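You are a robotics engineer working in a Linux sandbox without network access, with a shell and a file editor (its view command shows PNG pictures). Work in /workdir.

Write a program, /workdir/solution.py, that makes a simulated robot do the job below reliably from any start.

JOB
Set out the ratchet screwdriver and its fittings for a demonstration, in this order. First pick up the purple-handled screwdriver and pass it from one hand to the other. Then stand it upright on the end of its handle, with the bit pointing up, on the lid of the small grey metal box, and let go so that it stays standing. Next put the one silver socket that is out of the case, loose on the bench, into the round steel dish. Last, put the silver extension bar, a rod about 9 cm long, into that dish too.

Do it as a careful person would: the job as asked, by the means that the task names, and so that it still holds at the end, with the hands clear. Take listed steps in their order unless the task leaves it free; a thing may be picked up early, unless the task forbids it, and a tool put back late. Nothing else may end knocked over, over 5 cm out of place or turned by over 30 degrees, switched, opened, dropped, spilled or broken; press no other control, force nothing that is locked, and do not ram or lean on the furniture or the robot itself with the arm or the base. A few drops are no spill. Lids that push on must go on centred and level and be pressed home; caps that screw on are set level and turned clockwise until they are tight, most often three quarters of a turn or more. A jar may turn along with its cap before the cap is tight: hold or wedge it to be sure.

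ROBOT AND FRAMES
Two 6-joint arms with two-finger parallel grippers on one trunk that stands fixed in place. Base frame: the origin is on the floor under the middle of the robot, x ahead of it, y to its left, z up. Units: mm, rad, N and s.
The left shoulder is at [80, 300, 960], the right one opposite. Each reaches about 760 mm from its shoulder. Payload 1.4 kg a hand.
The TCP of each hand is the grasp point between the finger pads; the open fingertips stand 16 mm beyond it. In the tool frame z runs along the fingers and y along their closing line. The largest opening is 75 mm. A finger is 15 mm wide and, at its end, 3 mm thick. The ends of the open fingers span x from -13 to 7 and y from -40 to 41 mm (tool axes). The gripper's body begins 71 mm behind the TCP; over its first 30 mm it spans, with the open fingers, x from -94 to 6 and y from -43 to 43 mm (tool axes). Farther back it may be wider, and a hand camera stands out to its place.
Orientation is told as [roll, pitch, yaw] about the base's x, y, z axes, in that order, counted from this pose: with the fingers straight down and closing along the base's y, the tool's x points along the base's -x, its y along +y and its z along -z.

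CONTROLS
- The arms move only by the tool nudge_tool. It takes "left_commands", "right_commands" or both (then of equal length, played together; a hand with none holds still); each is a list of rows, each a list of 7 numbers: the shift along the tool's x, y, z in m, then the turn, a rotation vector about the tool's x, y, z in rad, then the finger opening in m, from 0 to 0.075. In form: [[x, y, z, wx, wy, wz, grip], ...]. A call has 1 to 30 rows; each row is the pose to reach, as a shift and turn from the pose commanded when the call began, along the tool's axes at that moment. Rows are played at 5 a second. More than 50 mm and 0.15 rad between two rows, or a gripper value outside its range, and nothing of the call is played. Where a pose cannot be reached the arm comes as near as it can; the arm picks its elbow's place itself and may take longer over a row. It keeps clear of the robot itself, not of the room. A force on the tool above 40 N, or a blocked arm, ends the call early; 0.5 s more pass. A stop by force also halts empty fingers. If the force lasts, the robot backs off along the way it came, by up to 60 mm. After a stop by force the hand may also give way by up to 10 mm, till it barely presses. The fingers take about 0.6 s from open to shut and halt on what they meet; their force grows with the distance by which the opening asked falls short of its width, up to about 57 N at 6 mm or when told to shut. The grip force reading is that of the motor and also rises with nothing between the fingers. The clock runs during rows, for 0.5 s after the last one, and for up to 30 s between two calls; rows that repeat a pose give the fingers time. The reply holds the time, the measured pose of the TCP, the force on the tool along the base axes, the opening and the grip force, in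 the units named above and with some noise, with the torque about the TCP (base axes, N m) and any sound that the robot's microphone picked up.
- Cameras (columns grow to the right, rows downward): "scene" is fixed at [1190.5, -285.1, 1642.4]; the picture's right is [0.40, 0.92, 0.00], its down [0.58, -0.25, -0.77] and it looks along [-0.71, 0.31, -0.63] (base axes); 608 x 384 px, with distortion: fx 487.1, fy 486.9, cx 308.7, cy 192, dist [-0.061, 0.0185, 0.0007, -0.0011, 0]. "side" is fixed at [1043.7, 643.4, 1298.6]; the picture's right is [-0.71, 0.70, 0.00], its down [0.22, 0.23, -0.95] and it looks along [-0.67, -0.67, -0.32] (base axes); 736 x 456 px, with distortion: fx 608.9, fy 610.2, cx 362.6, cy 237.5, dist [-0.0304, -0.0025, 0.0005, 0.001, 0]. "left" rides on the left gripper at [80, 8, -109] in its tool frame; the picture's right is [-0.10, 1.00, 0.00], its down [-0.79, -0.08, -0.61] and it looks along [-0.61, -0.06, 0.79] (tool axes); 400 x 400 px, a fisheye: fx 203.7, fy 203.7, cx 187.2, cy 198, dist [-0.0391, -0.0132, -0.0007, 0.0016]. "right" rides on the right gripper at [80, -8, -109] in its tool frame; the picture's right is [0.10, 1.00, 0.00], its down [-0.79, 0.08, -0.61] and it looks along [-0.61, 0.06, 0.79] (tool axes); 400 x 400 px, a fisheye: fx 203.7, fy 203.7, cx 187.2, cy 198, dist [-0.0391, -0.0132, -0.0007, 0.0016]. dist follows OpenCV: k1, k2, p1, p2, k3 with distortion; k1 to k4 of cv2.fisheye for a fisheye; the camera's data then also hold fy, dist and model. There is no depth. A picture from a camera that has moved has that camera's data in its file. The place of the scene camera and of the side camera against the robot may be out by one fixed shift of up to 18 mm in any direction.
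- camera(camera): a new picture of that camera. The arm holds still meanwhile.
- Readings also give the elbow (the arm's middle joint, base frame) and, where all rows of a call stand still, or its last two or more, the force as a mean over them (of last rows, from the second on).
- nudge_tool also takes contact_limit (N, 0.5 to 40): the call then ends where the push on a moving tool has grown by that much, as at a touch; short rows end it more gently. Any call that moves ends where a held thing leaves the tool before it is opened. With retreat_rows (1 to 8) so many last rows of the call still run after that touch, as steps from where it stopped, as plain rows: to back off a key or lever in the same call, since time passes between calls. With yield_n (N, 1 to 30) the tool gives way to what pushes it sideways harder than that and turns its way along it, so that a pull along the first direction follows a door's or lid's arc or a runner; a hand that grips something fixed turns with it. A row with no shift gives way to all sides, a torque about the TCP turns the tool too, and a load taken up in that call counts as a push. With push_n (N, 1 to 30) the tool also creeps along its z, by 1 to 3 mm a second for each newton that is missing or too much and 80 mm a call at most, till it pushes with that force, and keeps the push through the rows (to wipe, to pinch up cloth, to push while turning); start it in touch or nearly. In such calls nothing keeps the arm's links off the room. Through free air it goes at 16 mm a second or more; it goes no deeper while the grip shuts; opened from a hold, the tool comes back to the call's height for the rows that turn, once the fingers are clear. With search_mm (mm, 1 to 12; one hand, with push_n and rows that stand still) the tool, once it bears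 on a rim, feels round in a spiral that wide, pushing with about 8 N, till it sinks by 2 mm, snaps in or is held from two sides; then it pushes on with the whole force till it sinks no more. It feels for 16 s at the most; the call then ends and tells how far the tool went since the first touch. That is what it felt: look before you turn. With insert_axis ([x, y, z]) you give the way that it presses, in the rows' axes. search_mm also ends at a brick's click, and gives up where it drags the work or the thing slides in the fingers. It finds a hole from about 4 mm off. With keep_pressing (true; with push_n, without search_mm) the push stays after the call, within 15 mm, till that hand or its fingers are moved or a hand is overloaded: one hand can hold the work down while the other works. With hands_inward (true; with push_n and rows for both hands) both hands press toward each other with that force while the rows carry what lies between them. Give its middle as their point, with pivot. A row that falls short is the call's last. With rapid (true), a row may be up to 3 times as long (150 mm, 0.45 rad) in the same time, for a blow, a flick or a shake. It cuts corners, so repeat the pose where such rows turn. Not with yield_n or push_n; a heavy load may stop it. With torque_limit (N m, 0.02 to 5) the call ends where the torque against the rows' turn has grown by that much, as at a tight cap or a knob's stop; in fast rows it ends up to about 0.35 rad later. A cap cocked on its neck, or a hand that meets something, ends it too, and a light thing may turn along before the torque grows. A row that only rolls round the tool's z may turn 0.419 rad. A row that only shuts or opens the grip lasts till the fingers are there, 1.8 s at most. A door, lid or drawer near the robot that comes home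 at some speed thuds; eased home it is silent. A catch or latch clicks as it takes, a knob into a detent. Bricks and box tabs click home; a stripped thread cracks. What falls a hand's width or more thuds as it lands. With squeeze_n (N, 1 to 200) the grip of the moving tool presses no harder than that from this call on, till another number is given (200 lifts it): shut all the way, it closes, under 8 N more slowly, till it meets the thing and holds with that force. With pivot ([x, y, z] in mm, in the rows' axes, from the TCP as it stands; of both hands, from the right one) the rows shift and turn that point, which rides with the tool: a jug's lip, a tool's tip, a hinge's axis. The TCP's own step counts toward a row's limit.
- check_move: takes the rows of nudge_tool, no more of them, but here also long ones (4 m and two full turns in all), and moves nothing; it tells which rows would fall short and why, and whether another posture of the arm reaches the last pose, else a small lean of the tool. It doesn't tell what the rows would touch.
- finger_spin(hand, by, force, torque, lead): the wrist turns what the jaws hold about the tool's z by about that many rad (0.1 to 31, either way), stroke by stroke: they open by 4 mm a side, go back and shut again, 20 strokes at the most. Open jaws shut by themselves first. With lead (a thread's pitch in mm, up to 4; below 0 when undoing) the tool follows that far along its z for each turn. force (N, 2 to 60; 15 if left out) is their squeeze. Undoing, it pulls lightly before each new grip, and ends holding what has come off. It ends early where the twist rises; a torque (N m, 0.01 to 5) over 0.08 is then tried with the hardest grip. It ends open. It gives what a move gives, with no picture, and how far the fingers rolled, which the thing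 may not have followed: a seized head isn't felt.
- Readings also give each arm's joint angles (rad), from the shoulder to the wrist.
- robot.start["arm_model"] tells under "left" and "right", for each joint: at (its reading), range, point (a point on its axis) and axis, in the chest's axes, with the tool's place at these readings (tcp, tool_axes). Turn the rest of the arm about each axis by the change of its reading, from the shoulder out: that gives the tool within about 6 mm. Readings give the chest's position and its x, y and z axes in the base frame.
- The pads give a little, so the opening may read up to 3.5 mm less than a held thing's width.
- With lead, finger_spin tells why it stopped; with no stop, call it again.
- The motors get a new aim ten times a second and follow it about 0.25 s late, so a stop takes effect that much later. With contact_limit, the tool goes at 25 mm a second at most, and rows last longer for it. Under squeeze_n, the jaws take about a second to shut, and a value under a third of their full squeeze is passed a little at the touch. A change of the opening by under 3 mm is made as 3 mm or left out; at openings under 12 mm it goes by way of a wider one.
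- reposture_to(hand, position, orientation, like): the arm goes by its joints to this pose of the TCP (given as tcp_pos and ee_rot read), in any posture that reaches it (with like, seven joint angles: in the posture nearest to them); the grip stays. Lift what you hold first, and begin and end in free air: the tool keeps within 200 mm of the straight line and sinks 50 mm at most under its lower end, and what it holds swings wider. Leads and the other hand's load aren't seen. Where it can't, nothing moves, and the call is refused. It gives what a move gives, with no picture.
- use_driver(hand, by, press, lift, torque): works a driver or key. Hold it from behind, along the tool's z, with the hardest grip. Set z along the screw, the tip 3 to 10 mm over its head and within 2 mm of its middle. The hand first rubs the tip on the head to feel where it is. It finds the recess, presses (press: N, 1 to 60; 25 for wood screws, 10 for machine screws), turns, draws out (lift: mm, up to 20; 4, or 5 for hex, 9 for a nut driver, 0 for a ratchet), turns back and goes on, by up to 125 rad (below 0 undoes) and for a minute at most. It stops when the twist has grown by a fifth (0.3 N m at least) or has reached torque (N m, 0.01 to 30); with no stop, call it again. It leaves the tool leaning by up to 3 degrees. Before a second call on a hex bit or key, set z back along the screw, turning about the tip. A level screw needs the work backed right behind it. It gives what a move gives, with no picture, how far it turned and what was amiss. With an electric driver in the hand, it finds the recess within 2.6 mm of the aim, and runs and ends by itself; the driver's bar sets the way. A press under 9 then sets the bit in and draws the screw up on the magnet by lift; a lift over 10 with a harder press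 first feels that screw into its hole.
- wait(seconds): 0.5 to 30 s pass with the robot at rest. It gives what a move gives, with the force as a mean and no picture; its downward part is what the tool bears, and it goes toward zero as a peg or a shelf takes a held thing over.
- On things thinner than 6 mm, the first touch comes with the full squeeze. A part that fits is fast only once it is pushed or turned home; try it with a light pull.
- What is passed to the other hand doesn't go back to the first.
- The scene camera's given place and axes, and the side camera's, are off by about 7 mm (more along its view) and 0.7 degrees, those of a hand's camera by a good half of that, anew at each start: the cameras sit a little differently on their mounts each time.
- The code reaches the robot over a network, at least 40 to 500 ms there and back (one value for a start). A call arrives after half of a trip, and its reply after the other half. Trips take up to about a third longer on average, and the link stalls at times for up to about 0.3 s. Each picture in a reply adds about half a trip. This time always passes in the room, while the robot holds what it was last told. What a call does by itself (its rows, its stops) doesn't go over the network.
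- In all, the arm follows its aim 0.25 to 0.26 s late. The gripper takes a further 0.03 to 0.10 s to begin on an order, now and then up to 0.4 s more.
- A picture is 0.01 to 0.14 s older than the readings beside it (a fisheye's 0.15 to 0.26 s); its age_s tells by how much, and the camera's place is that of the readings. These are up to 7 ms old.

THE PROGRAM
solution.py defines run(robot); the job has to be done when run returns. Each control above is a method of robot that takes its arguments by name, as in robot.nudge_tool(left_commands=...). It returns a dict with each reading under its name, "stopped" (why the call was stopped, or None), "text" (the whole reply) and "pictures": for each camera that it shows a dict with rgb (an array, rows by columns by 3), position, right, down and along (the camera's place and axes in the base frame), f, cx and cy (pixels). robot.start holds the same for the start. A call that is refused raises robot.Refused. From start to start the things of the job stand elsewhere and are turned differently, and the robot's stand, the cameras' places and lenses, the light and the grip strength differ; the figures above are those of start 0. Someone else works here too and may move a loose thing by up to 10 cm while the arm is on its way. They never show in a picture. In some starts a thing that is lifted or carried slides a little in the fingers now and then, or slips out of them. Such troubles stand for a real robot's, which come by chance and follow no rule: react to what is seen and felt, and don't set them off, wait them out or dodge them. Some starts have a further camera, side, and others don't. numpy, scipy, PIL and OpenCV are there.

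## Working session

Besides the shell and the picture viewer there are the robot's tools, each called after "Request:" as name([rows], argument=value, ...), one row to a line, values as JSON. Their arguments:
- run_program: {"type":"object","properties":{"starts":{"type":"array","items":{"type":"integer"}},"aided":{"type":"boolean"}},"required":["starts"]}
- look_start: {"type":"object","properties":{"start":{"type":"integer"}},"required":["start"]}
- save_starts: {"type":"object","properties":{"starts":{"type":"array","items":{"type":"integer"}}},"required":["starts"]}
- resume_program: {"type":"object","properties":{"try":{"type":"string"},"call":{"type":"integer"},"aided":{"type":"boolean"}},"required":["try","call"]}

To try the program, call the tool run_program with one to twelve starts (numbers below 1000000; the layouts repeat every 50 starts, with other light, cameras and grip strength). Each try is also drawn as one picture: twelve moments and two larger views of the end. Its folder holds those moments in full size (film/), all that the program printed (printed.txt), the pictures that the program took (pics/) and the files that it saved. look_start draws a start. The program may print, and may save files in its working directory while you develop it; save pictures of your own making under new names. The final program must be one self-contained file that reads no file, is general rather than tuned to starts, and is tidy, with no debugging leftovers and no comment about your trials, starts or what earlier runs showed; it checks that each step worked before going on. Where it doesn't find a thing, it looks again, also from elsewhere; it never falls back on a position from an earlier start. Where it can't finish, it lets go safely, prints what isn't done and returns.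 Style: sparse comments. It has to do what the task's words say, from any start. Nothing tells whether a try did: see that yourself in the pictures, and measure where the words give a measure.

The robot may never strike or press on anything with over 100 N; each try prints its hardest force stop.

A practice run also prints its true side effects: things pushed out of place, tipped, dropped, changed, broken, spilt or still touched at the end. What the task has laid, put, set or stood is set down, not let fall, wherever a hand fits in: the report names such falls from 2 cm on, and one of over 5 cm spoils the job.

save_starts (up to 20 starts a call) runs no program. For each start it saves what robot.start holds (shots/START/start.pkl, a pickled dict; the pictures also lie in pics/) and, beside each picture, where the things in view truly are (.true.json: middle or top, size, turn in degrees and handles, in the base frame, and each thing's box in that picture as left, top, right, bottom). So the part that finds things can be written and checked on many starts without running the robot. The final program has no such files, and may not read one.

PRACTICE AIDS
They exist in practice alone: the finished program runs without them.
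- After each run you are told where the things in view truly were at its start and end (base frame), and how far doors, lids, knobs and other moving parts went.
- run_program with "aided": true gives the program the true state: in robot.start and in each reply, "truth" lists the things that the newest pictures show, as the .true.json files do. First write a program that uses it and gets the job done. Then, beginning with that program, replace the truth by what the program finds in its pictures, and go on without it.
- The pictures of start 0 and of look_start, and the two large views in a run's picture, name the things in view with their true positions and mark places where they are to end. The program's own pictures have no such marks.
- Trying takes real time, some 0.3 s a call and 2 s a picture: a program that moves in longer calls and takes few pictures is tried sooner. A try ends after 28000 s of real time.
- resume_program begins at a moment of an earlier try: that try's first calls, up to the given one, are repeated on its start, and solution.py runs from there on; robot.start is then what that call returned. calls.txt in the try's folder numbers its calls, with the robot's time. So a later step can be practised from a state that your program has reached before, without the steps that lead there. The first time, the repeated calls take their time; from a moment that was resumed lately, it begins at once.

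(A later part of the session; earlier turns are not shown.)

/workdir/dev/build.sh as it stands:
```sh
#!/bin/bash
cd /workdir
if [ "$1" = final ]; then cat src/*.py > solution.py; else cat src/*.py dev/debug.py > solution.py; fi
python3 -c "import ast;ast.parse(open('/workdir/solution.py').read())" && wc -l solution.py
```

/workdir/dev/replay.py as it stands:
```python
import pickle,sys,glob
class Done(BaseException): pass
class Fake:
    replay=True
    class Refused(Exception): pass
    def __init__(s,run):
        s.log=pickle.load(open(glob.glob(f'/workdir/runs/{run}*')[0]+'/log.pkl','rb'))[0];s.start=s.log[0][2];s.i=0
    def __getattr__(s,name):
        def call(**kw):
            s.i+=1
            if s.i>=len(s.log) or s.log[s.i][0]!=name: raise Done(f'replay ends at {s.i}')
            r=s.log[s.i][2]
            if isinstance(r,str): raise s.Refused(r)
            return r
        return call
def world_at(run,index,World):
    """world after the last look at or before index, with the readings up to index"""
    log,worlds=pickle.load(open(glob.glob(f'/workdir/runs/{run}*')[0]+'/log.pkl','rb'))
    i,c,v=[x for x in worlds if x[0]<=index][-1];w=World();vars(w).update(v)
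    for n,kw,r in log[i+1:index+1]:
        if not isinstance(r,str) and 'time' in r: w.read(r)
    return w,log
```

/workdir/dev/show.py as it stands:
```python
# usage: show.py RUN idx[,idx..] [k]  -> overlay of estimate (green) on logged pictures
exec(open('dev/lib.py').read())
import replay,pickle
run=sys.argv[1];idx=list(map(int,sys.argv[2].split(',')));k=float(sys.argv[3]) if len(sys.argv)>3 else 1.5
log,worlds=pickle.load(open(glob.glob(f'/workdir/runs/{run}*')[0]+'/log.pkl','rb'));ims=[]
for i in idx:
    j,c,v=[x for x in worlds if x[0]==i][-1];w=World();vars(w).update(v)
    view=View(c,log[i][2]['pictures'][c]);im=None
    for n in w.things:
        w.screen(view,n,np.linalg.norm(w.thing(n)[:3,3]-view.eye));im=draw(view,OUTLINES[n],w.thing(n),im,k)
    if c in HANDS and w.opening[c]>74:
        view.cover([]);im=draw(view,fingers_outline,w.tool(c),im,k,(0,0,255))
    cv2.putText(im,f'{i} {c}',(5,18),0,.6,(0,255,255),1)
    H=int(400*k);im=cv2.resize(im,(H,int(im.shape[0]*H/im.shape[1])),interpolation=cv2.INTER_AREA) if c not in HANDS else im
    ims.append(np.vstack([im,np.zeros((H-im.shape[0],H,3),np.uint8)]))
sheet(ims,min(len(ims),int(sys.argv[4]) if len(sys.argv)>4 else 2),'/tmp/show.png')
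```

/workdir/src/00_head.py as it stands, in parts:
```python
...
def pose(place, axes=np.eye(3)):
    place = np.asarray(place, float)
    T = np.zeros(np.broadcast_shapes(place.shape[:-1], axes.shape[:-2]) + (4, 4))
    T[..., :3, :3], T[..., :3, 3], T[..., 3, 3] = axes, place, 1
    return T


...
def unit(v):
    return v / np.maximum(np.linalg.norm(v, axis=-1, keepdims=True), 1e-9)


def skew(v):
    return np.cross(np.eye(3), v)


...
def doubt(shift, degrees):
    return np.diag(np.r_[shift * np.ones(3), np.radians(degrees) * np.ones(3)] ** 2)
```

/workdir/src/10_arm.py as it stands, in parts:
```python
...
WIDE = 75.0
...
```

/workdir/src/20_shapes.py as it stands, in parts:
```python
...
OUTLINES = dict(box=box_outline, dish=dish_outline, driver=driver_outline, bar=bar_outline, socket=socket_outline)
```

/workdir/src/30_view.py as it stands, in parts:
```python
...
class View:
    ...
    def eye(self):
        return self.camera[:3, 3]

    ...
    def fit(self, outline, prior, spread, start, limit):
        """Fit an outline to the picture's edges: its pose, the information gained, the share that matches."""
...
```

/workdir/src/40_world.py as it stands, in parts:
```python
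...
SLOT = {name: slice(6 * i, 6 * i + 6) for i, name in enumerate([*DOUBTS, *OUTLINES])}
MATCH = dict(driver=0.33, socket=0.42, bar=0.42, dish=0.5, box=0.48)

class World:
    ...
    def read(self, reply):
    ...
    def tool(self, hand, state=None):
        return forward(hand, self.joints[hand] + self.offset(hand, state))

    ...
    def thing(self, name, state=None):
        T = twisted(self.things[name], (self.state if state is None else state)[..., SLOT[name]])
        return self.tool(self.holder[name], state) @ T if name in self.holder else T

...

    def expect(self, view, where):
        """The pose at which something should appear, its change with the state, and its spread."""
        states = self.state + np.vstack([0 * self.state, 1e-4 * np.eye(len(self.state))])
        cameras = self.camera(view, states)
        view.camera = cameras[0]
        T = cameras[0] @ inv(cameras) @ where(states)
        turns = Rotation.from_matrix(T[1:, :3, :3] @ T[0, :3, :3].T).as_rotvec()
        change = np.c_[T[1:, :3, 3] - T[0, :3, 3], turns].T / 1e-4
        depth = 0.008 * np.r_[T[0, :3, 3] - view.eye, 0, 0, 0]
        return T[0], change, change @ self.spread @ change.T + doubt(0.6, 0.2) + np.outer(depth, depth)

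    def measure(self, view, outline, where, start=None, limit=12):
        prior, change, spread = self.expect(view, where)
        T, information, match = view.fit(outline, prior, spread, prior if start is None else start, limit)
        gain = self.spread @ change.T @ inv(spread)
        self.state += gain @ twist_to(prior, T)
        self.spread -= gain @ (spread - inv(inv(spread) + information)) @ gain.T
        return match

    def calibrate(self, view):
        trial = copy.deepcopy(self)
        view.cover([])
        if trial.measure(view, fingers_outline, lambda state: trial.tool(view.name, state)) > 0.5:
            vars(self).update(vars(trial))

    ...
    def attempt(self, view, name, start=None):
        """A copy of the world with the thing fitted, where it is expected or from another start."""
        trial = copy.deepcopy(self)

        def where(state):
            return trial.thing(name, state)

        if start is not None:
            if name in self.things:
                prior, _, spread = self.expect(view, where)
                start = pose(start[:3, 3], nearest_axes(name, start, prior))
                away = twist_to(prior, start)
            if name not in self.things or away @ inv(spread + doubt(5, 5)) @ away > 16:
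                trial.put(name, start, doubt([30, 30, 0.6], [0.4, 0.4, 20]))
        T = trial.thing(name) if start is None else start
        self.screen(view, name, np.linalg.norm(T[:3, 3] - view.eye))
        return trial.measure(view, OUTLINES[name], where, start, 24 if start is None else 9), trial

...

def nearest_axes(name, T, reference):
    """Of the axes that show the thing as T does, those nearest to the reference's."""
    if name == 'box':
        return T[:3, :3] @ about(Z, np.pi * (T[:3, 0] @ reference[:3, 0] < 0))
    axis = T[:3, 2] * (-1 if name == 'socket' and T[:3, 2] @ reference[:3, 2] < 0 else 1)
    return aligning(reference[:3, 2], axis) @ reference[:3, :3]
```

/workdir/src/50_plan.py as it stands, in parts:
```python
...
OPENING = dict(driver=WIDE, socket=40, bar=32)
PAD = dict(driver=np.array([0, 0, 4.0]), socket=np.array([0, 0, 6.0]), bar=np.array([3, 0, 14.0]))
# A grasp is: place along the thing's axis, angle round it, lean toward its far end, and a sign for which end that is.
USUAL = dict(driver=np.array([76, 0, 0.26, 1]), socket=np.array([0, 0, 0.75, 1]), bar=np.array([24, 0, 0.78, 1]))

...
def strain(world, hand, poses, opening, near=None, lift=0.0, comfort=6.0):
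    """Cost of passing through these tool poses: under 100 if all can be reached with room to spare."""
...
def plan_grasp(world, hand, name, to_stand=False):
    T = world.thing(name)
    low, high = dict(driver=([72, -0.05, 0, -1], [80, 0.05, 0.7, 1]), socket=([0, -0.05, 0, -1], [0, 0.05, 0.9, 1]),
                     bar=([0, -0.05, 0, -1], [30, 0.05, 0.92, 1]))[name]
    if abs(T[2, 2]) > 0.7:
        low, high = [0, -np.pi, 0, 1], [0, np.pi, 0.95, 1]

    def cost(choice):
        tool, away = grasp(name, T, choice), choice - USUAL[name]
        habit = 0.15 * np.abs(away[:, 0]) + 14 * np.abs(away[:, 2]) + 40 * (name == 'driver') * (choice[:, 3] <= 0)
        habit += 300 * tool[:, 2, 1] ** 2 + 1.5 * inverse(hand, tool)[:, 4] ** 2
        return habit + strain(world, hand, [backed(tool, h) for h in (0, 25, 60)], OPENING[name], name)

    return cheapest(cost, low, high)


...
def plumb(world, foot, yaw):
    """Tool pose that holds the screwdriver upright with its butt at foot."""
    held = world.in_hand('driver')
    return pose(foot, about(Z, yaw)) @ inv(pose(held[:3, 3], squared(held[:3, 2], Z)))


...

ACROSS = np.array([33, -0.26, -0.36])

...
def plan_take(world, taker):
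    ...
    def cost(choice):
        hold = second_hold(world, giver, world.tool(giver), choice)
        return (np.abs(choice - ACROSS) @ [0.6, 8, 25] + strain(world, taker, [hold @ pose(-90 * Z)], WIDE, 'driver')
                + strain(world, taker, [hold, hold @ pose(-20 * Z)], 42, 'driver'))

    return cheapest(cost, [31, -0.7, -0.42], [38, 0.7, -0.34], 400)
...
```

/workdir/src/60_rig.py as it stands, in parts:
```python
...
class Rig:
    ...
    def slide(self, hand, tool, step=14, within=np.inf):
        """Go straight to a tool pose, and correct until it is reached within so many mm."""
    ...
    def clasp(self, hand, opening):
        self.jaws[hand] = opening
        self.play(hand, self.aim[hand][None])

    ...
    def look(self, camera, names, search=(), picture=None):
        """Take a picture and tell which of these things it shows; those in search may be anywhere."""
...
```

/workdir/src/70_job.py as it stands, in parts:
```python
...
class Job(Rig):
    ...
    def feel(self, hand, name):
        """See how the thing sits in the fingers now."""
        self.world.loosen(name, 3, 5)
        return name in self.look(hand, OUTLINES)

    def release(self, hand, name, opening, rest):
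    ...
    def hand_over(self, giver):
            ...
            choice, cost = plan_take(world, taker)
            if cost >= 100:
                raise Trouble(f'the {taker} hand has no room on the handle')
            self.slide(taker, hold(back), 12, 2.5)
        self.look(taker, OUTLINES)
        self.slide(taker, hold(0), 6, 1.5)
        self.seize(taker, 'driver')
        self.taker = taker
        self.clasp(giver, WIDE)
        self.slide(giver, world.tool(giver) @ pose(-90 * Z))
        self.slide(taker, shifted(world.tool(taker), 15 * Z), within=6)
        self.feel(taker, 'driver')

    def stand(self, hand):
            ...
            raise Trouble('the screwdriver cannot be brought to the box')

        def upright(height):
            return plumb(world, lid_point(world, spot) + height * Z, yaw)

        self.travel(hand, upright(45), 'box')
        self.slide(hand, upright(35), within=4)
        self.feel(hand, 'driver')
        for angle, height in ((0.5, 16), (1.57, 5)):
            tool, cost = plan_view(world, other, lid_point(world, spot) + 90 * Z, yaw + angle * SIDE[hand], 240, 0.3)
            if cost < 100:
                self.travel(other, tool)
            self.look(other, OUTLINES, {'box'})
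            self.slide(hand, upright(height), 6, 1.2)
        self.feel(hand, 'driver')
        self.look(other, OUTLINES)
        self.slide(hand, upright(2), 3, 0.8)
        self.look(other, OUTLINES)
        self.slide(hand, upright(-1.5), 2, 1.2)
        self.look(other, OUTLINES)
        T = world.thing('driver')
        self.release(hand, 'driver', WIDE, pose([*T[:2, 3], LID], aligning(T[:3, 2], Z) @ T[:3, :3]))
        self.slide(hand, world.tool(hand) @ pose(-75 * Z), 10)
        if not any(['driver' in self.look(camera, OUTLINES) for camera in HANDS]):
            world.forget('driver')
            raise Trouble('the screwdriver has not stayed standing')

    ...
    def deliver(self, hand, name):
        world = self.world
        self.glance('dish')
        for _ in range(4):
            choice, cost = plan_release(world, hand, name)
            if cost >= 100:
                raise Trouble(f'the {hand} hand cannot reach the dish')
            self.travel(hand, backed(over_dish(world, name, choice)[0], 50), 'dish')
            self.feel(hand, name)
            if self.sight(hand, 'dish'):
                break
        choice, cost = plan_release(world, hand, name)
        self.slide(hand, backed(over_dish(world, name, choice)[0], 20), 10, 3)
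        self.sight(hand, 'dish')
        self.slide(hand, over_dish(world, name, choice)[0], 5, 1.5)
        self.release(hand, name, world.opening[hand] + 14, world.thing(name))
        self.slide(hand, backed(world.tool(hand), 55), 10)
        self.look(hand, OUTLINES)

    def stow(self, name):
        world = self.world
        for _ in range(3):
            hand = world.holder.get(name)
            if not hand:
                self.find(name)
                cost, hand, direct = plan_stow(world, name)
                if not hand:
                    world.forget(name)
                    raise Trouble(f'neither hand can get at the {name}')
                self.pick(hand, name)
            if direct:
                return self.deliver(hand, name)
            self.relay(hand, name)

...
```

```bash
cd /workdir; cut -c1-260 runs/009_start4/trace.txt | sed -n '14,200p' | sed 's/ lag \[[^]]*\]//'
```

```text
  o 9 scene | box 0.65 [-4.6  1.3 -0.1] | dish 0.73 [-4.9  2.3  0. ] | driver 0.56 [-4.1  1.7  0.1] 0.3s
  o 10 side | box 0.58 [-4.5  1.3 -0.2] | dish 0.75 [-4.9  2.4  0.1] | driver 0.36 [-4.2  1.4  0.1] 0.3s
 [10 t17] pick right driver
  . clasp right 75 -> 74.9
  * plan_grasp [76.03  0.01  0.26  0.63] 0.0
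  . travel right x1 to [ 462. -299.  982.] err [-1.3 -0.9  3.7] [ 0.5 -0.4  0.8] w 74.9 F [-4.  1. -1.]
  o 13 right | box 0.00 [ 3.6  2.4 -0.4] | dish 0.80 [4.3 4.4 0.3] | driver 0.44 [7.2 1.4 0. ] | bar 0.76 [ 5.2  3.3 -0.2] | socket 0.69 [ 5.3  2.5 -0.3] 0.3s
  . slide right x1 to [ 476. -298.  963.] err [1.3 0.4 0.1] [ 0.  -0.2 -0.4] w 74.9 F [-4. -0. -2.]
  . slide right x3 to [ 477. -298.  947.] err [-0.7  0.2 -2.3] [-0.1  0.3 -0. ] w 74.9 F [-1. -0. -0.]
  o 18 right | box 0.00 [ 4.8  2.8 -0.5] | dish 0.71 [5.7 4.9 0.4] | driver 0.41 [9.1 1.7 0. ] | bar 0.73 [ 6.3  3.9 -0.3] | socket 0.73 [ 6.6  3.1 -0.2] 0.4s
  . slide right x2 to [ 481. -298.  930.] err [0.  0.1 0.1] [ 0.2 -0.2  0.1] w 74.9 F [-7. -0. -1.]
  o 21 right | box 0.00 [ 5.8  3.  -0.5] | dish 0.66 [6.7 5.3 0.4] | driver 0.39 [10.6  2.2 -0. ] | bar 0.76 [ 7.5  4.2 -0.2] | socket 0.76 [ 7.7  3.4 -0.2] 0.4s
  . slide right x3 to [ 484. -297.  921.] err [-0.9  0.7  0.1] [0.  0.2 0.1] w 74.9 F [-3.  0.  0.]
  [24 t45] seize right driver
   . clasp right 0 -> 28.5
  . slide right x2 to [ 476. -298.  981.] err [-0.1 -0.7 -1.9] [-0.   0.3 -0. ] w 28.5 F [ 4. -0. -2.]
  o 28 right | box 0.00 [ 5.6  3.1 -0.5] | dish 0.80 [6.4 5.3 0.4] | driver 0.37 [10.1  1.8  2. ] | bar 0.79 [ 7.3  4.2 -0.2] | socket 0.68 [ 7.5  3.5 -0.3] 0.2s
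 [28 t51] hand_over right
  . clasp left 75 -> 74.9
  * plan_offer [ 400.17   10.28 1060.31] 3.5
  . travel right x1 to [ 400.   10. 1060.] err [ 0.8 -1.5  0.1] [-0.6  1.5 -0.1] w 28.5 F [ 4.  2. -3.]
  . slide right x3 to [ 400.   10. 1060.] err [-0.5 -0.2  0.1] [-0.1 -0.  -0.1] w 28.5 F [ 1. -0. -1.]
  o 34 right | box 0.55 [ 5.6  4.4 -0.4] | dish 0.00 [6.4 6.1 0.5] | driver 0.00 [7.  3.7 0.9] tilt[ 1.  11.3] true[ 0.  11.2] z980.5 | bar 0.00 [ 7.   5.  -0.3] | socket 0.00 [ 7.1  4.5 -0.3] 0.2s
  * plan_take [32.97 -0.31 -0.34] 7.7
  . travel left x1 to [ 379.   95. 1028.] err [0.1 0.8 5.6] [ 0.  -1.   0.1] w 74.9 F [1. 0. 2.]
  o 36 left | box 0.00 [ 4.   5.9 -0.2] | dish 0.00 [4.7 7.8 0.4] | driver 0.65 [ 4.7  7.4 -1.2] tilt[-0.   6.8] true[ 0.  11.5] z980.6 | bar 0.60 [ 5.4  6.7 -0.4] | socket 0.81 [ 5.5  5.9 -0.2] 0.2s
  * plan_take [31.   -0.5  -0.34] 9.5
  . slide left x2 to [ 373.   53. 1023.] err [-0.8 -1.1 -0.1] [ 0.1 -0.   0.1] w 74.9 F [ 2. -0. -2.]
  o 39 left | box 0.00 [ 3.6  6.3 -0.2] | dish 0.00 [4.4 8.2 0.4] | driver 0.62 [ 5.3  5.6 -0.3] tilt[0.1 8.2] true[ 0.4 11.5] z979.6 | bar 0.59 [ 5.1  7.  -0.4] | socket 0.77 [ 5.1  6.1 -0.2] 0.1s
  * plan_take [31.   -0.5  -0.34] 9.7
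  . slide left x2 to [ 391.    7. 1011.] err [ 0.3 -0.1  1. ] [-0.2 -0.3  0. ] w 74.9 F [-2.  2. -1.]
  o 42 left | box 0.00 [ 3.6  6.3 -0.2] | dish 0.00 [4.4 8.1 0.4] | driver 0.37 [ 4.8  5.1 -1.4] tilt[0.2 8.5] true[ 0.4 11.5] z979.6 | bar 0.65 [ 5.2  7.  -0.4] | socket 0.81 [ 5.   6.1 -0.2] 0.1s
  . slide left x1 to [ 390.    7. 1010.] err [0.3 0.5 0.5] [-0.1  0.2  0. ] w 74.9 F [-3.  3.  0.]
  [43 t85] seize left driver
   . clasp left 0 -> 32.0
  . clasp right 75 -> 74.9
  . slide right x1 to [ 390.  -87. 1047.] err [-7.5  9.8  3.9] [-0.1 -1.4  3.2] w 74.9 F [ 2.  2. -1.]
  . slide left x2 to [ 388.    5. 1022.] err [-1.1 -0.3 -1.9] [-0.1  1.   0.1] w 31.2 F [ 0. -0. -4.]
  o 49 left | box 0.00 [ 3.8  6.1 -0.2] | dish 0.00 [4.7 7.9 0.4] | driver 0.00 [ 4.9  2.7 -0.3] tilt[2.6 7.6] true[3.4 5.2] z987.8 | bar 0.67 [ 5.4  6.8 -0.4] | socket 0.83 [ 5.3  6.  -0.2] 0.1s
 [49 t94] stand left
  . travel right x1 to [ 330. -330. 1090.] err [ 1.2  2.6 -0.9] [ 0.8 -0.2  0. ] w 74.9 F [-0.  1. -2.]
  o 51 scene | box 0.65 [ 3.9  6.1 -0.2] | dish 0.73 [4.7 7.9 0.4] 0.2s
  o 52 side | box 0.60 [ 3.9  6.  -0.2] | dish 0.75 [4.5 7.8 0.4] 0.3s
  * plan_spot -26 10
  * plan_stand [-0.61] 4.6
  . travel left x1 to [ 471.  182. 1020.] err [ 1.4 -3.2 10.7] [-0.2 -1.5 -0.5] w 31.2 F [ 0. -0. -1.]
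  . slide left x2 to [ 471.  182. 1010.] err [0.2 0.8 1.3] [ 0.1 -0.3 -0. ] w 31.2 F [1. 0. 1.]
  o 56 left | box 0.69 [ 3.8  5.8 -0.2] | dish 0.57 [4.4 7.7 0.4] | driver 0.00 [0.6 6.6 0.9] tilt[-0.6  0.3] true[ 1.1 -1.1] z979.5 | bar 0.00 [ 5.3  6.6 -0.4] | socket 0.66 [ 5.3  5.8 -0.2] 0.1s
  * plan_view [ 345.78  151.62 1082.3 ] 6.3
  . travel right x1 to [ 346.  152. 1082.] err [ 2.  -6.5  5. ] [-0.4  0.4  0. ] w 74.9 F [-1. -5. -2.]
  o 58 right | box 0.64 [ 4.2  6.2 -0.1] | dish 0.71 [4.7 8.2 0.3] | driver 0.49 [4.7 4.  2.5] tilt[ 1.5 -1. ] true[ 1.5 -1.5] z979.5 | bar 0.65 [ 5.8  7.2 -0.5] | socket 0.00 [ 5.8  6.4 -0.2] 0.3s
  . slide left x3 to [468. 185. 989.] err [-0.   0.1 -0.2] [-0.4 -0.2  0.2] w 31.2 F [-0.  0.  1.]
  * plan_view [ 421.66  105.48 1112.66] 0.1
  . travel right x1 to [ 422.  105. 1113.] err [3.6 2.  2.4] [ 0.2 -1.5 -0.4] w 74.9 F [-2. -3. -3.]
  o 63 right | box 0.55 [ 4.3  6.3 -0.1] | dish 0.81 [5.  8.2 0.3] | driver 0.54 [3.3 4.6 2.1] tilt[1.1 0.4] true[0. 0.] z955.5 | bar 0.00 [ 6.   7.2 -0.5] | socket 0.00 [ 5.9  6.4 -0.2] 0.3s
  . slide left x1 to [468. 184. 978.] err [ 0.1  0.5 -0.7] [-0.3  0.4  0.2] w 31.2 F [-1.  1.  1.]
  o 65 left | box 0.48 [4.  5.8 0. ] | dish 0.00 [4.6 7.9 0.3] | driver 0.00 [4.4 6.  2.2] tilt[0.2 0.4] true[-0.7 -0. ] z945.5 | bar 0.00 [ 5.8  6.9 -0.5] | socket 0.66 [ 5.7  6.1 -0.3] 0.1s
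  o 66 right | box 0.51 [4.  5.8 0. ] | dish 0.83 [4.8 7.8 0.3] | driver 0.57 [4.2 6.2 2.3] tilt[0.3 0.3] true[-0.7 -0. ] z944.5 | bar 0.00 [ 5.8  6.9 -0.5] | socket 0.00 [ 5.7  6.1 -0.3] 0.2s
  . slide left x1 to [467. 184. 976.] err [ 0.2 -0.1  0.6] [-0.3 -0.1 -0. ] w 31.2 F [-0.  1.  2.]
  o 68 right | box 0.55 [ 4.   5.9 -0. ] | dish 0.83 [5.  7.8 0.3] | driver 0.58 [3.9 5.7 2. ] tilt[-0.1  0.3] true[-1.1 -0. ] z943.5 | bar 0.00 [ 5.9  6.8 -0.5] | socket 0.00 [ 5.8  6.  -0.3] 0.1s
  . slide left x4 to [467. 184. 972.] err [ 1.5 -0.2  2.5] [-0.  -0.7  0. ] w 31.2 F [-2.  0.  1.]
  o 73 right | box 0.54 [ 4.   5.9 -0. ] | dish 0.81 [5.1 7.7 0.3] | driver 0.56 [4.4 7.1 1.3] tilt[-1.  0.] true[-1.9 -0. ] z943.5 | bar 0.00 [ 6.   6.8 -0.5] | socket 0.00 [ 5.8  6.  -0.3] 0.1s
  [73 t156] release left driver
   . clasp left 75 -> 74.9
  . slide left x1 to [409. 226. 994.] err [ 3.  -1.4 -0.3] [-0.1  0.2  0.2] w 74.9 F [ 4. -1. -1.]
  o 76 left | box 0.58 [ 4.3  5.4 -0. ] | dish 0.00 [5.4 7.1 0.3] | driver 0.70 [3.2 6.8 1.5] tilt[ 0.4 -0.8] true[0. 0.] z943.5 | bar 0.00 [ 6.2  6.3 -0.5] | socket 0.79 [ 6.   5.5 -0.3] 0.2s
  o 77 right | box 0.57 [ 3.7  5.9 -0. ] | dish 0.82 [4.9 7.8 0.3] | driver 0.60 [4.4 6.  1.7] tilt[ 0.1 -0.5] true[0. 0.] z943.5 | bar 0.00 [ 5.8  6.8 -0.5] | socket 0.00 [ 5.7  5.9 -0.3] 0.1s
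[77 t161] stow socket
 [77 t161] find socket
  o 78 scene | box 0.62 [ 3.8  5.9 -0. ] | dish 0.73 [4.9 7.8 0.3] | socket 0.62 [ 5.8  5.8 -0.4] 0.2s
  o 79 side | box 0.58 [ 3.8  5.9 -0. ] | dish 0.74 [4.9 7.8 0.3] | socket 0.61 [ 5.9  5.7 -0.4] 0.2s
 * plan_stow 15.3 left True
 [79 t161] pick left socket
  . travel right x1 to [ 330. -330. 1090.] err [ 4.3 -0.8 -0.2] [ 0.4 -0.2 -0.3] w 74.9 F [ 2. -0.  1.]
  . clasp left 40 -> 40.2
  * plan_grasp [ 0.   -0.74  0.75  1.  ] 0.0
  . travel left x2 to [466. -57. 979.] err [1.2 4.6 8.7] [-0.6 -0.5  0.6] w 40.2 F [-3.  3. -0.]
  o 84 left | box 0.00 [3.4 6.2 0. ] | dish 0.80 [4.6 8.3 0.3] | driver 0.00 [4.1 6.3 1.8] tilt[ 0.1 -0.5] true[0. 0.] z943.5 | bar 0.70 [ 5.7  7.  -0.5] | socket 0.60 [ 5.6  5.9 -0.4] 0.2s
  . slide left x1 to [469. -60. 962.] err [ 0.1 -0.9  1.2] [ 0.  -0.2 -0.3] w 40.2 F [-1.  0.  2.]
  . slide left x1 to [472. -63. 946.] err [-1.  -0.4 -1.4] [ 0.2 -0.1 -0.2] w 40.2 F [-1.  1.  1.]
  o 87 left | box 0.00 [2.9 6.6 0.1] | dish 0.62 [4.1 8.9 0.3] | driver 0.00 [3.6 6.7 1.8] tilt[ 0.1 -0.5] true[0. 0.] z943.5 | bar 0.68 [ 5.4  7.5 -0.6] | socket 0.59 [ 5.3  6.2 -0.4] 0.2s
  . slide left x1 to [475. -65. 929.] err [ 0.  -0.3  1.4] [ 0.   0.  -0.2] w 40.2 F [0. 0. 1.]
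  o 89 left | box 0.00 [2.8 6.8 0.1] | dish 0.55 [3.9 9.1 0.3] | driver 0.00 [3.5 6.8 1.8] tilt[ 0.1 -0.5] true[0. 0.] z943.5 | bar 0.63 [ 5.2  7.7 -0.6] | socket 0.59 [ 5.1  6.4 -0.4] 0.3s
  . slide left x1 to [477. -67. 920.] err [-0.1  0.3 -1.2] [ 0.1  0.1 -0.1] w 40.2 F [ 1. -0.  2.]
  [90 t196] seize left socket
   . clasp left 0 -> 16.8
  . slide left x2 to [465. -55. 977.] err [-0.7  0.3 -0.3] [0.1 0.2 0.2] w 16.8 F [ 3.  0. -3.]
  o 94 left | box 0.00 [2.7 6.9 0.1] | dish 0.79 [3.9 9.3 0.3] | driver 0.00 [3.5 7.  1.8] tilt[ 0.1 -0.5] true[0. 0.] z943.5 | bar 0.60 [ 5.2  7.8 -0.6] | socket 0.88 [4.1 7.7 1.1] 0.1s
 [94 t202] deliver left socket
  o 95 scene | box 0.61 [2.7 6.9 0.1] | dish 0.75 [3.9 9.3 0.3] 0.1s
  o 96 side | box 0.60 [2.7 6.9 0. ] | dish 0.74 [3.7 9.3 0.3] 0.1s
  * plan_release [ -0.46   1.05   0.14 -29.1   35.3   14.1 ] 17.8
  . travel left x2 to [723. 190. 996.] err [-0.7  0.9 21.2] [ 0.1 -2.2  0.2] w 16.8 F [-5.  1. -1.]
  o 99 left | box 0.00 [1.7 6.9 0. ] | dish 0.72 [2.6 9.7 0.3] | driver 0.00 [2.5 7.  1.8] tilt[ 0.1 -0.5] true[0. 0.] z943.5 | bar 0.63 [ 4.4  8.2 -0.6] | socket 0.00 [-2.9 10.7  0.7] 0.1s
  o 100 left | box 0.00 [1.2 6.9 0. ] | dish 0.72 [2.  9.8 0.4] | driver 0.00 [2.2 7.  1.7] tilt[ 0.1 -0.5] true[0. 0.] z943.5 | bar 0.62 [ 4.1  8.4 -0.7] | socket 0.00 [-3.1 10.4  0.7] 0.1s
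  * plan_release [ -0.46   1.05   0.18 -27.45  35.5   15.27] 18.3
  . slide left x2 to [733. 186. 967.] err [ 1.3 -0.9 -0.9] [ 0.  -0.1 -0.1] w 16.8 F [-4.  1. -0.]
  o 103 left | box 0.00 [1. 7. 0.] | dish 0.00 [1.8 9.9 0.3] | driver 0.00 [2.  7.  1.7] tilt[ 0.1 -0.5] true[0. 0.] z943.5 | bar 0.64 [ 4.   8.5 -0.7] | socket 0.00 [-2.8 11.1  1.2] 0.2s
Trouble: the dish is not where it was.
[103 t225] recover
 . clasp right 75 -> 74.9
[104 t227] stow socket
CRASH Traceback (most recent call last):
  File "solution.py", line 1436, in run
    try: _run(spy)
         ~~~~^^^^^
  File "solution.py", line 1331, in run
    job.persist(job.stow, 'socket')
    ~~~~~~~~~~~^^^^^^^^^^^^^^^^^^^^
  File "solution.py", line 1320, in persist
    return step(*arguments)
  File "solution.py", line 1374, in g
    try: return f(self,*a,**k)
                ~^^^^^^^^^^^^^
  File "solution.py", line 1301, in stow
    if direct:
       ^^^^^^
UnboundLocalError: cannot access local variable 'direct' where it is not associated with a value
```

```bash
cd /workdir; python3 dev/show.py 009 42,49,58,63,99,103 1.25 3
```

```text
(no output)
```

View /tmp/show.png

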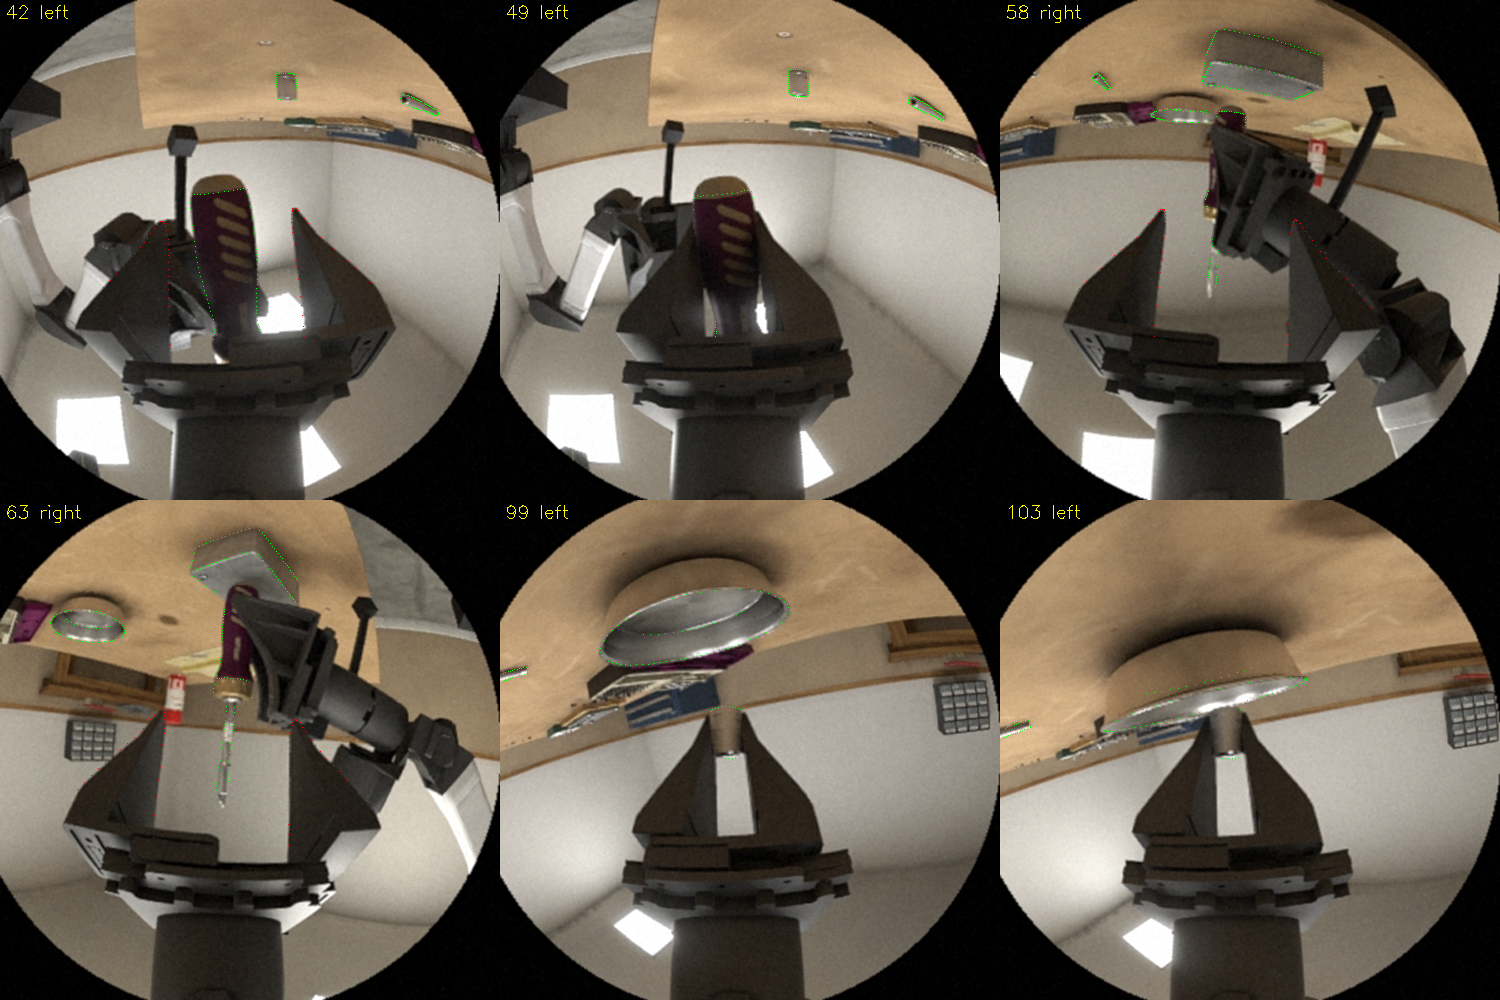

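```bash
cd /workdir; python3 - <<'E'
p='/workdir/src/50_plan.py';s=open(p).read()
s=s.replace("PAD = dict(driver=np.array([0, 0, 4.0]),","PAD = dict(driver=np.array([0, 0, 5.5]),")
s=s.replace("driver=np.array([76, 0, 0.26, 1])","driver=np.array([83, 0, 0.35, 1])").replace("([72, -0.05, 0, -1], [80, 0.05, 0.7, 1])","([81, -0.05, 0, -1], [84, 0.05, 0.7, 1])")
s=s.replace("ACROSS = np.array([33, -0.26, -0.36])","ACROSS = np.array([33, -0.1, -0.36])")
s=s.replace("""        return (np.abs(choice - ACROSS) @ [0.6, 8, 25] + strain(world, taker, [hold @ pose(-90 * Z)], WIDE, 'driver')
                + strain(world, taker, [hold, hold @ pose(-20 * Z)], 42, 'driver'))
""","""        return (np.abs(choice - ACROSS) @ [0.6, 8, 25] + strain(world, taker, [hold @ pose(-90 * Z), hold], WIDE, 'driver')
                + strain(world, taker, [hold], 40, 'driver'))
""")
open(p,'w').write(s)
p='/workdir/src/70_job.py';s=open(p).read()
s=s.replace("""        self.clasp(giver, WIDE)
        self.slide(giver, world.tool(giver) @ pose(-90 * Z))
""","""        self.clasp(giver, 46)
        self.slide(giver, world.tool(giver) @ pose(-90 * Z))
        self.clasp(giver, WIDE)
""")
s=s.replace("for angle, height in ((0.5, 16), (1.57, 5)):","for angle, height in ((1.0, 20), (2.1, 10), (1.57, 4)):")
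s=s.replace("""        self.slide(hand, upright(2), 3, 0.8)
        self.look(other, OUTLINES)
        self.slide(hand, upright(-1.5), 2, 1.2)
        self.look(other, OUTLINES)
""","""        self.slide(hand, upright(3), 3, 0.8)
        self.slide(hand, upright(-1), 1.5)
        self.slide(hand, plumb(world, world.thing('driver')[:3, 3], yaw), 2, 0.7)
        self.look(other, OUTLINES)
""")
s=s.replace("""        self.sight(hand, 'dish')
        self.slide(hand, over""","""        self.look(hand, OUTLINES)
        self.slide(hand, over""")
s=s.replace("""            hand = world.holder.get(name)
""","""            hand, direct = world.holder.get(name), True
""")
open(p,'w').write(s)
p='/workdir/src/40_world.py';s=open(p).read()
s=s.replace("""    def expect(self, view, where):""","""    def expect(self, view, name, where):""")
s=s.replace("""        depth = 0.008 * np.r_[T[0, :3, 3] - view.eye, 0, 0, 0]
        return T[0], change, change @ self.spread @ change.T + doubt(0.6, 0.2) + np.outer(depth, depth)

    def measure(self, view, outline, where, start=None, limit=12):
        prior, change, spread = self.expect(view, where)
        T, information, match = view.fit(outline, prior, spread, prior if start is None else start, limit)
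""","""        return T[0], change, change @ self.spread @ change.T + fit_noise(view, name, T[0])

    def measure(self, view, name, where, start=None, limit=12):
        prior, change, spread = self.expect(view, name, where)
        T, information, match = view.fit(OUTLINES.get(name, fingers_outline), prior, spread,
                                         prior if start is None else start, limit)
""")
s=s.replace("trial.measure(view, fingers_outline, lambda","trial.measure(view, 'fingers', lambda").replace("self.expect(view, where)\n                start","self.expect(view, name, where)\n                start").replace("trial.measure(view, OUTLINES[name], where,","trial.measure(view, name, where,")
s=s.replace("""def nearest_axes(""","""def fit_noise(view, name, T):
    \"\"\"What a fit may be out by, however sharp the edges: most of all in depth and in slant.\"\"\"
    arm = T[:3, 2] * (65 if name == 'driver' else 0)
    sight = T[:3, 3] + arm - view.eye
    along = np.outer(unit(sight), unit(sight))
    noise, lever = doubt(0.4, 0.2), np.eye(6)
    noise[:3, :3] += sight @ sight * (0.012 ** 2 * along + (0.6 / view.lens['f']) ** 2 * (np.eye(3) - along))
    noise[3:, 3:] += np.radians(SLANT[name]) ** 2 * (np.eye(3) - along)
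    lever[:3, 3:] = skew(arm)
    return lever @ noise @ lever.T


def nearest_axes(""")
s=s.replace("MATCH = dict(","SLANT = dict(driver=2.5, socket=4, bar=3, dish=0.6, box=0.6, fingers=0.5)\nMATCH = dict(")
open(p,'w').write(s)
E
python3 - <<'E'
exec(open('/workdir/dev/lib.py').read())
a=np.array([1.,2,3]);b=np.array([.3,-1,2]);print(skew(a)@b,np.cross(a,b))
E
dev/build.sh
```

```text
[ 7.  -1.1 -1.6] [ 7.  -1.1 -1.6]
1455 solution.py
```

Request:
run_program(starts=[4,0,15,25], aided=true)

```text
start 4: the program ran to its end; ended at 322 s after 148 calls; force stops 0; side effects: none; picture: runs/010_start4/film.png
truly, at the start (base frame, mm): ratchet screwdriver middle [452.0, -300.0, 916.0], turned -90.0 degrees; box cover plate middle [480.0, 200.0, 941.0], turned -90.0 degrees; thirteen millimetre socket middle [475.0, -76.0, 912.0], turned 133.0 degrees; steel parts dish middle [768.0, 136.0, 921.0], turned -175.0 degrees; extension bar middle [624.0, -19.0, 906.0], turned -90.0 degrees; die-cast box middle [480.0, 200.0, 920.0], turned -90.0 degrees; ratchet collar middle [513.0, -300.0, 917.0], turned to -0.0 degrees (shut -24.0, open 24.0); back cover screw middle [508.0, 152.0, 941.0], turned -90.0 degrees; magnetic bit holder middle [560.0, -300.0, 919.0], turned to -0.0 degrees (shut 0.0, open 360.0); cross-head bit middle [606.0, -300.0, 920.0], turned -90.0 degrees
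truly, at the end (base frame, mm): ratchet screwdriver middle [474.0, 174.0, 997.0], turned 54.0 degrees; box cover plate middle [480.0, 200.0, 941.0], turned -90.0 degrees; thirteen millimetre socket middle [749.0, 166.0, 926.0], turned 141.0 degrees; steel parts dish middle [768.0, 136.0, 921.0], turned -175.0 degrees; extension bar middle [751.0, 131.0, 920.0], turned 30.0 degrees; magnetic bit holder middle [474.0, 174.0, 1105.0], turned to -0.0 degrees (shut 0.0, open 360.0); ratchet collar middle [474.0, 174.0, 1057.0], turned to -0.0 degrees (shut -24.0, open 24.0); cross-head bit middle [474.0, 174.0, 1151.0], turned 54.0 degrees; die-cast box middle [480.0, 200.0, 920.0], turned -90.0 degrees; back cover screw middle [508.0, 152.0, 941.0], turned -90.0 degrees
truly, parts that move: ratchet collar turns from -24 (shut) to 24 (open) degrees: -0 at the start, -0 to -0 on the way, -0 at the end; magnetic bit holder turns from 0 (shut) to 360 (open) degrees: -0 at the start, -0 to -0 on the way, -0 at the end; clear bit cover turns from 0 (shut) to 200 (open) degrees: 200 at the start, 200 to 200 on the way, 200 at the end; purple case lid turns from 0 (shut) to 191 (open) degrees: 190.6 at the start, 190.6 to 190.6 on the way, 190.6 at the end

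calls 149 t 321.7

start 0: the program ran to its end; ended at 310 s after 194 calls; force stops 0; side effects: none; picture: runs/010_start0/film.png
truly, at the start (base frame, mm): ratchet screwdriver middle [452.0, -350.0, 916.0], turned -90.0 degrees; box cover plate middle [480.0, 150.0, 941.0], turned -90.0 degrees; thirteen millimetre socket middle [446.0, -9.0, 912.0], turned -175.0 degrees; steel parts dish middle [717.0, 225.0, 921.0], turned -60.0 degrees; extension bar middle [624.0, -69.0, 906.0], turned -90.0 degrees; front cover screw middle [452.0, 198.0, 941.0], turned -90.0 degrees; die-cast box middle [480.0, 150.0, 920.0], turned -90.0 degrees; ratchet collar middle [513.0, -350.0, 917.0], turned to -0.0 degrees (shut -24.0, open 24.0); back cover screw middle [508.0, 102.0, 941.0], turned -90.0 degrees; magnetic bit holder middle [560.0, -350.0, 919.0], turned to -0.0 degrees (shut 0.0, open 360.0); cross-head bit middle [606.0, -350.0, 920.0], turned -90.0 degrees
truly, at the end (base frame, mm): ratchet screwdriver middle [482.0, 148.0, 997.0], turned 40.0 degrees; box cover plate middle [480.0, 150.0, 941.0], turned -90.0 degrees; thirteen millimetre socket middle [709.0, 189.0, 926.0], turned -159.0 degrees; steel parts dish middle [717.0, 225.0, 921.0], turned -60.0 degrees; extension bar middle [709.0, 242.0, 920.0], turned -99.0 degrees; front cover screw middle [452.0, 198.0, 941.0], turned -90.0 degrees; magnetic bit holder middle [482.0, 148.0, 1105.0], turned to 0.0 degrees (shut 0.0, open 360.0); ratchet collar middle [482.0, 148.0, 1057.0], turned to -0.0 degrees (shut -24.0, open 24.0); cross-head bit middle [482.0, 148.0, 1151.0], turned 40.0 degrees; die-cast box middle [480.0, 150.0, 920.0], turned -90.0 degrees; back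 cover screw middle [508.0, 102.0, 941.0], turned -90.0 degrees
truly, parts that move: ratchet collar turns from -24 (shut) to 24 (open) degrees: -0 at the start, -0 to -0 on the way, -0 at the end; magnetic bit holder turns from 0 (shut) to 360 (open) degrees: -0 at the start, -0 to -0 on the way, 0 at the end; clear bit cover turns from 0 (shut) to 200 (open) degrees: 200 at the start, 200 to 200 on the way, 200 at the end; purple case lid turns from 0 (shut) to 191 (open) degrees: 190.6 at the start, 190.6 to 190.6 on the way, 190.6 at the end

calls 195 t 309.8

start 15: the program ran to its end; ended at 339 s after 198 calls; force stops 0; side effects: none; picture: runs/010_start15/film.png
truly, at the start (base frame, mm): ratchet screwdriver middle [402.0, -300.0, 916.0], turned -90.0 degrees; box cover plate middle [430.0, 200.0, 941.0], turned -90.0 degrees; thirteen millimetre socket middle [487.0, -94.0, 912.0], turned -36.0 degrees; steel parts dish middle [645.0, 115.0, 921.0], turned -162.0 degrees; extension bar middle [574.0, -19.0, 906.0], turned -90.0 degrees; die-cast box middle [430.0, 200.0, 920.0], turned -90.0 degrees; ratchet collar middle [463.0, -300.0, 917.0], turned to -0.0 degrees (shut -24.0, open 24.0); magnetic bit holder middle [510.0, -300.0, 919.0], turned to -0.0 degrees (shut 0.0, open 360.0); cross-head bit middle [556.0, -300.0, 920.0], turned -90.0 degrees
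truly, at the end (base frame, mm): ratchet screwdriver middle [431.0, 200.0, 997.0], turned -103.0 degrees; box cover plate middle [430.0, 200.0, 941.0], turned -90.0 degrees; thirteen millimetre socket middle [639.0, 84.0, 926.0], turned 20.0 degrees; steel parts dish middle [645.0, 115.0, 921.0], turned -162.0 degrees; extension bar middle [627.0, 121.0, 920.0], turned -71.0 degrees; magnetic bit holder middle [431.0, 200.0, 1105.0], turned to -0.3 degrees (shut 0.0, open 360.0); ratchet collar middle [431.0, 200.0, 1057.0], turned to 0.0 degrees (shut -24.0, open 24.0); cross-head bit middle [431.0, 200.0, 1151.0], turned -104.0 degrees; die-cast box middle [430.0, 200.0, 920.0], turned -90.0 degrees; back cover screw middle [458.0, 152.0, 941.0], turned -90.0 degrees
truly, parts that move: ratchet collar turns from -24 (shut) to 24 (open) degrees: -0 at the start, -0 to 0.3 on the way, 0 at the end; magnetic bit holder turns from 0 (shut) to 360 (open) degrees: -0 at the start, -0.3 to -0 on the way, -0.3 at the end; clear bit cover turns from 0 (shut) to 200 (open) degrees: 200 at the start, 200 to 200 on the way, 200 at the end; purple case lid turns from 0 (shut) to 191 (open) degrees: 190.6 at the start, 190.6 to 190.6 on the way, 190.6 at the end
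   TEXT stopped in row 8 (right hand): the held thing left the tool; the commanded pose is now the measured one ['heard: thud', 'stopped in row 8 (right hand): the held thing left the tool; the commanded pose is now the measured one']
Trouble: the driver has left the right hand.
   TEXT stopped in row 7 (right hand): the held thing left the tool; the commanded pose is now the measured one ['stopped in row 7 (right hand): the held thing left the tool; the commanded pose is now the measured one']
Trouble: the driver has left the right hand.
calls 199 t 339.1

start 25: the program ran to its end; ended at 440 s after 193 calls; force stops 0; side effects: driver on the floor; bit ph2 on the floor; picture: runs/010_start25/film.png
truly, at the start (base frame, mm): ratchet screwdriver middle [452.0, -500.0, 916.0], turned -90.0 degrees; box cover plate middle [480.0, 0.0, 941.0], turned -90.0 degrees; thirteen millimetre socket middle [368.0, -223.0, 912.0], turned -69.0 degrees; steel parts dish middle [762.0, -18.0, 921.0], turned 89.0 degrees; extension bar middle [624.0, -219.0, 906.0], turned -90.0 degrees; ratchet collar middle [513.0, -500.0, 917.0], turned to -0.0 degrees (shut -24.0, open 24.0); magnetic bit holder middle [560.0, -500.0, 919.0], turned to -0.0 degrees (shut 0.0, open 360.0); front cover screw middle [452.0, 48.0, 941.0], turned -90.0 degrees; cross-head bit middle [606.0, -500.0, 920.0], turned -90.0 degrees; die-cast box middle [480.0, 0.0, 920.0], turned -90.0 degrees; back cover screw middle [508.0, -48.0, 941.0], turned -90.0 degrees
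truly, at the end (base frame, mm): ratchet screwdriver middle [323.0, 98.0, 16.0], turned 22.0 degrees; box cover plate middle [480.0, 0.0, 941.0], turned -90.0 degrees; thirteen millimetre socket middle [370.0, -226.0, 912.0], turned -72.0 degrees; steel parts dish middle [762.0, -18.0, 921.0], turned 89.0 degrees; extension bar middle [624.0, -219.0, 906.0], turned -90.0 degrees; front cover screw middle [452.0, 48.0, 941.0], turned -90.0 degrees; back cover screw middle [508.0, -48.0, 941.0], turned -90.0 degrees; die-cast box middle [480.0, 0.0, 920.0], turned -90.0 degrees
truly, parts that move: ratchet collar turns from -24 (shut) to 24 (open) degrees: -0 at the start, -0.4 to 0.3 on the way, 0.1 at the end; magnetic bit holder turns from 0 (shut) to 360 (open) degrees: -0 at the start, -0 to 0.2 on the way, 0.2 at the end; clear bit cover turns from 0 (shut) to 200 (open) degrees: 200 at the start, 200 to 200 on the way, 200 at the end
   TEXT stopped in row 11 (right hand): the arm was blocked (hand on the other arm); the commanded pose is now the measured one ['heard: thud', 'stops so far: 1', 'stopped in row 11 (right hand): the arm was blocked (hand on the other arm); the commanded pose is now the measured one']
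Trouble: the right arm was halted: stopped in row 11 (right hand): the arm was blocked (hand on the other arm); the commanded pose is now the measured one.
   TEXT None ['heard: thud', 'stops so far: 1']
   TEXT None ['stops so far: 1']
Trouble: the driver has left the left hand.
   TEXT None ['stops so far: 1']
   TEXT None ['stops so far: 1']
   TEXT None ['stops so far: 1']
   TEXT None ['stops so far: 1']
   TEXT None ['stops so far: 1']
   TEXT None ['stops so far: 1']
   TEXT None ['stops so far: 1']
   TEXT None ['stops so far: 1']
   TEXT None ['stops so far: 1']
   TEXT None ['stops so far: 1']
   
calls 194 t 440.1
```

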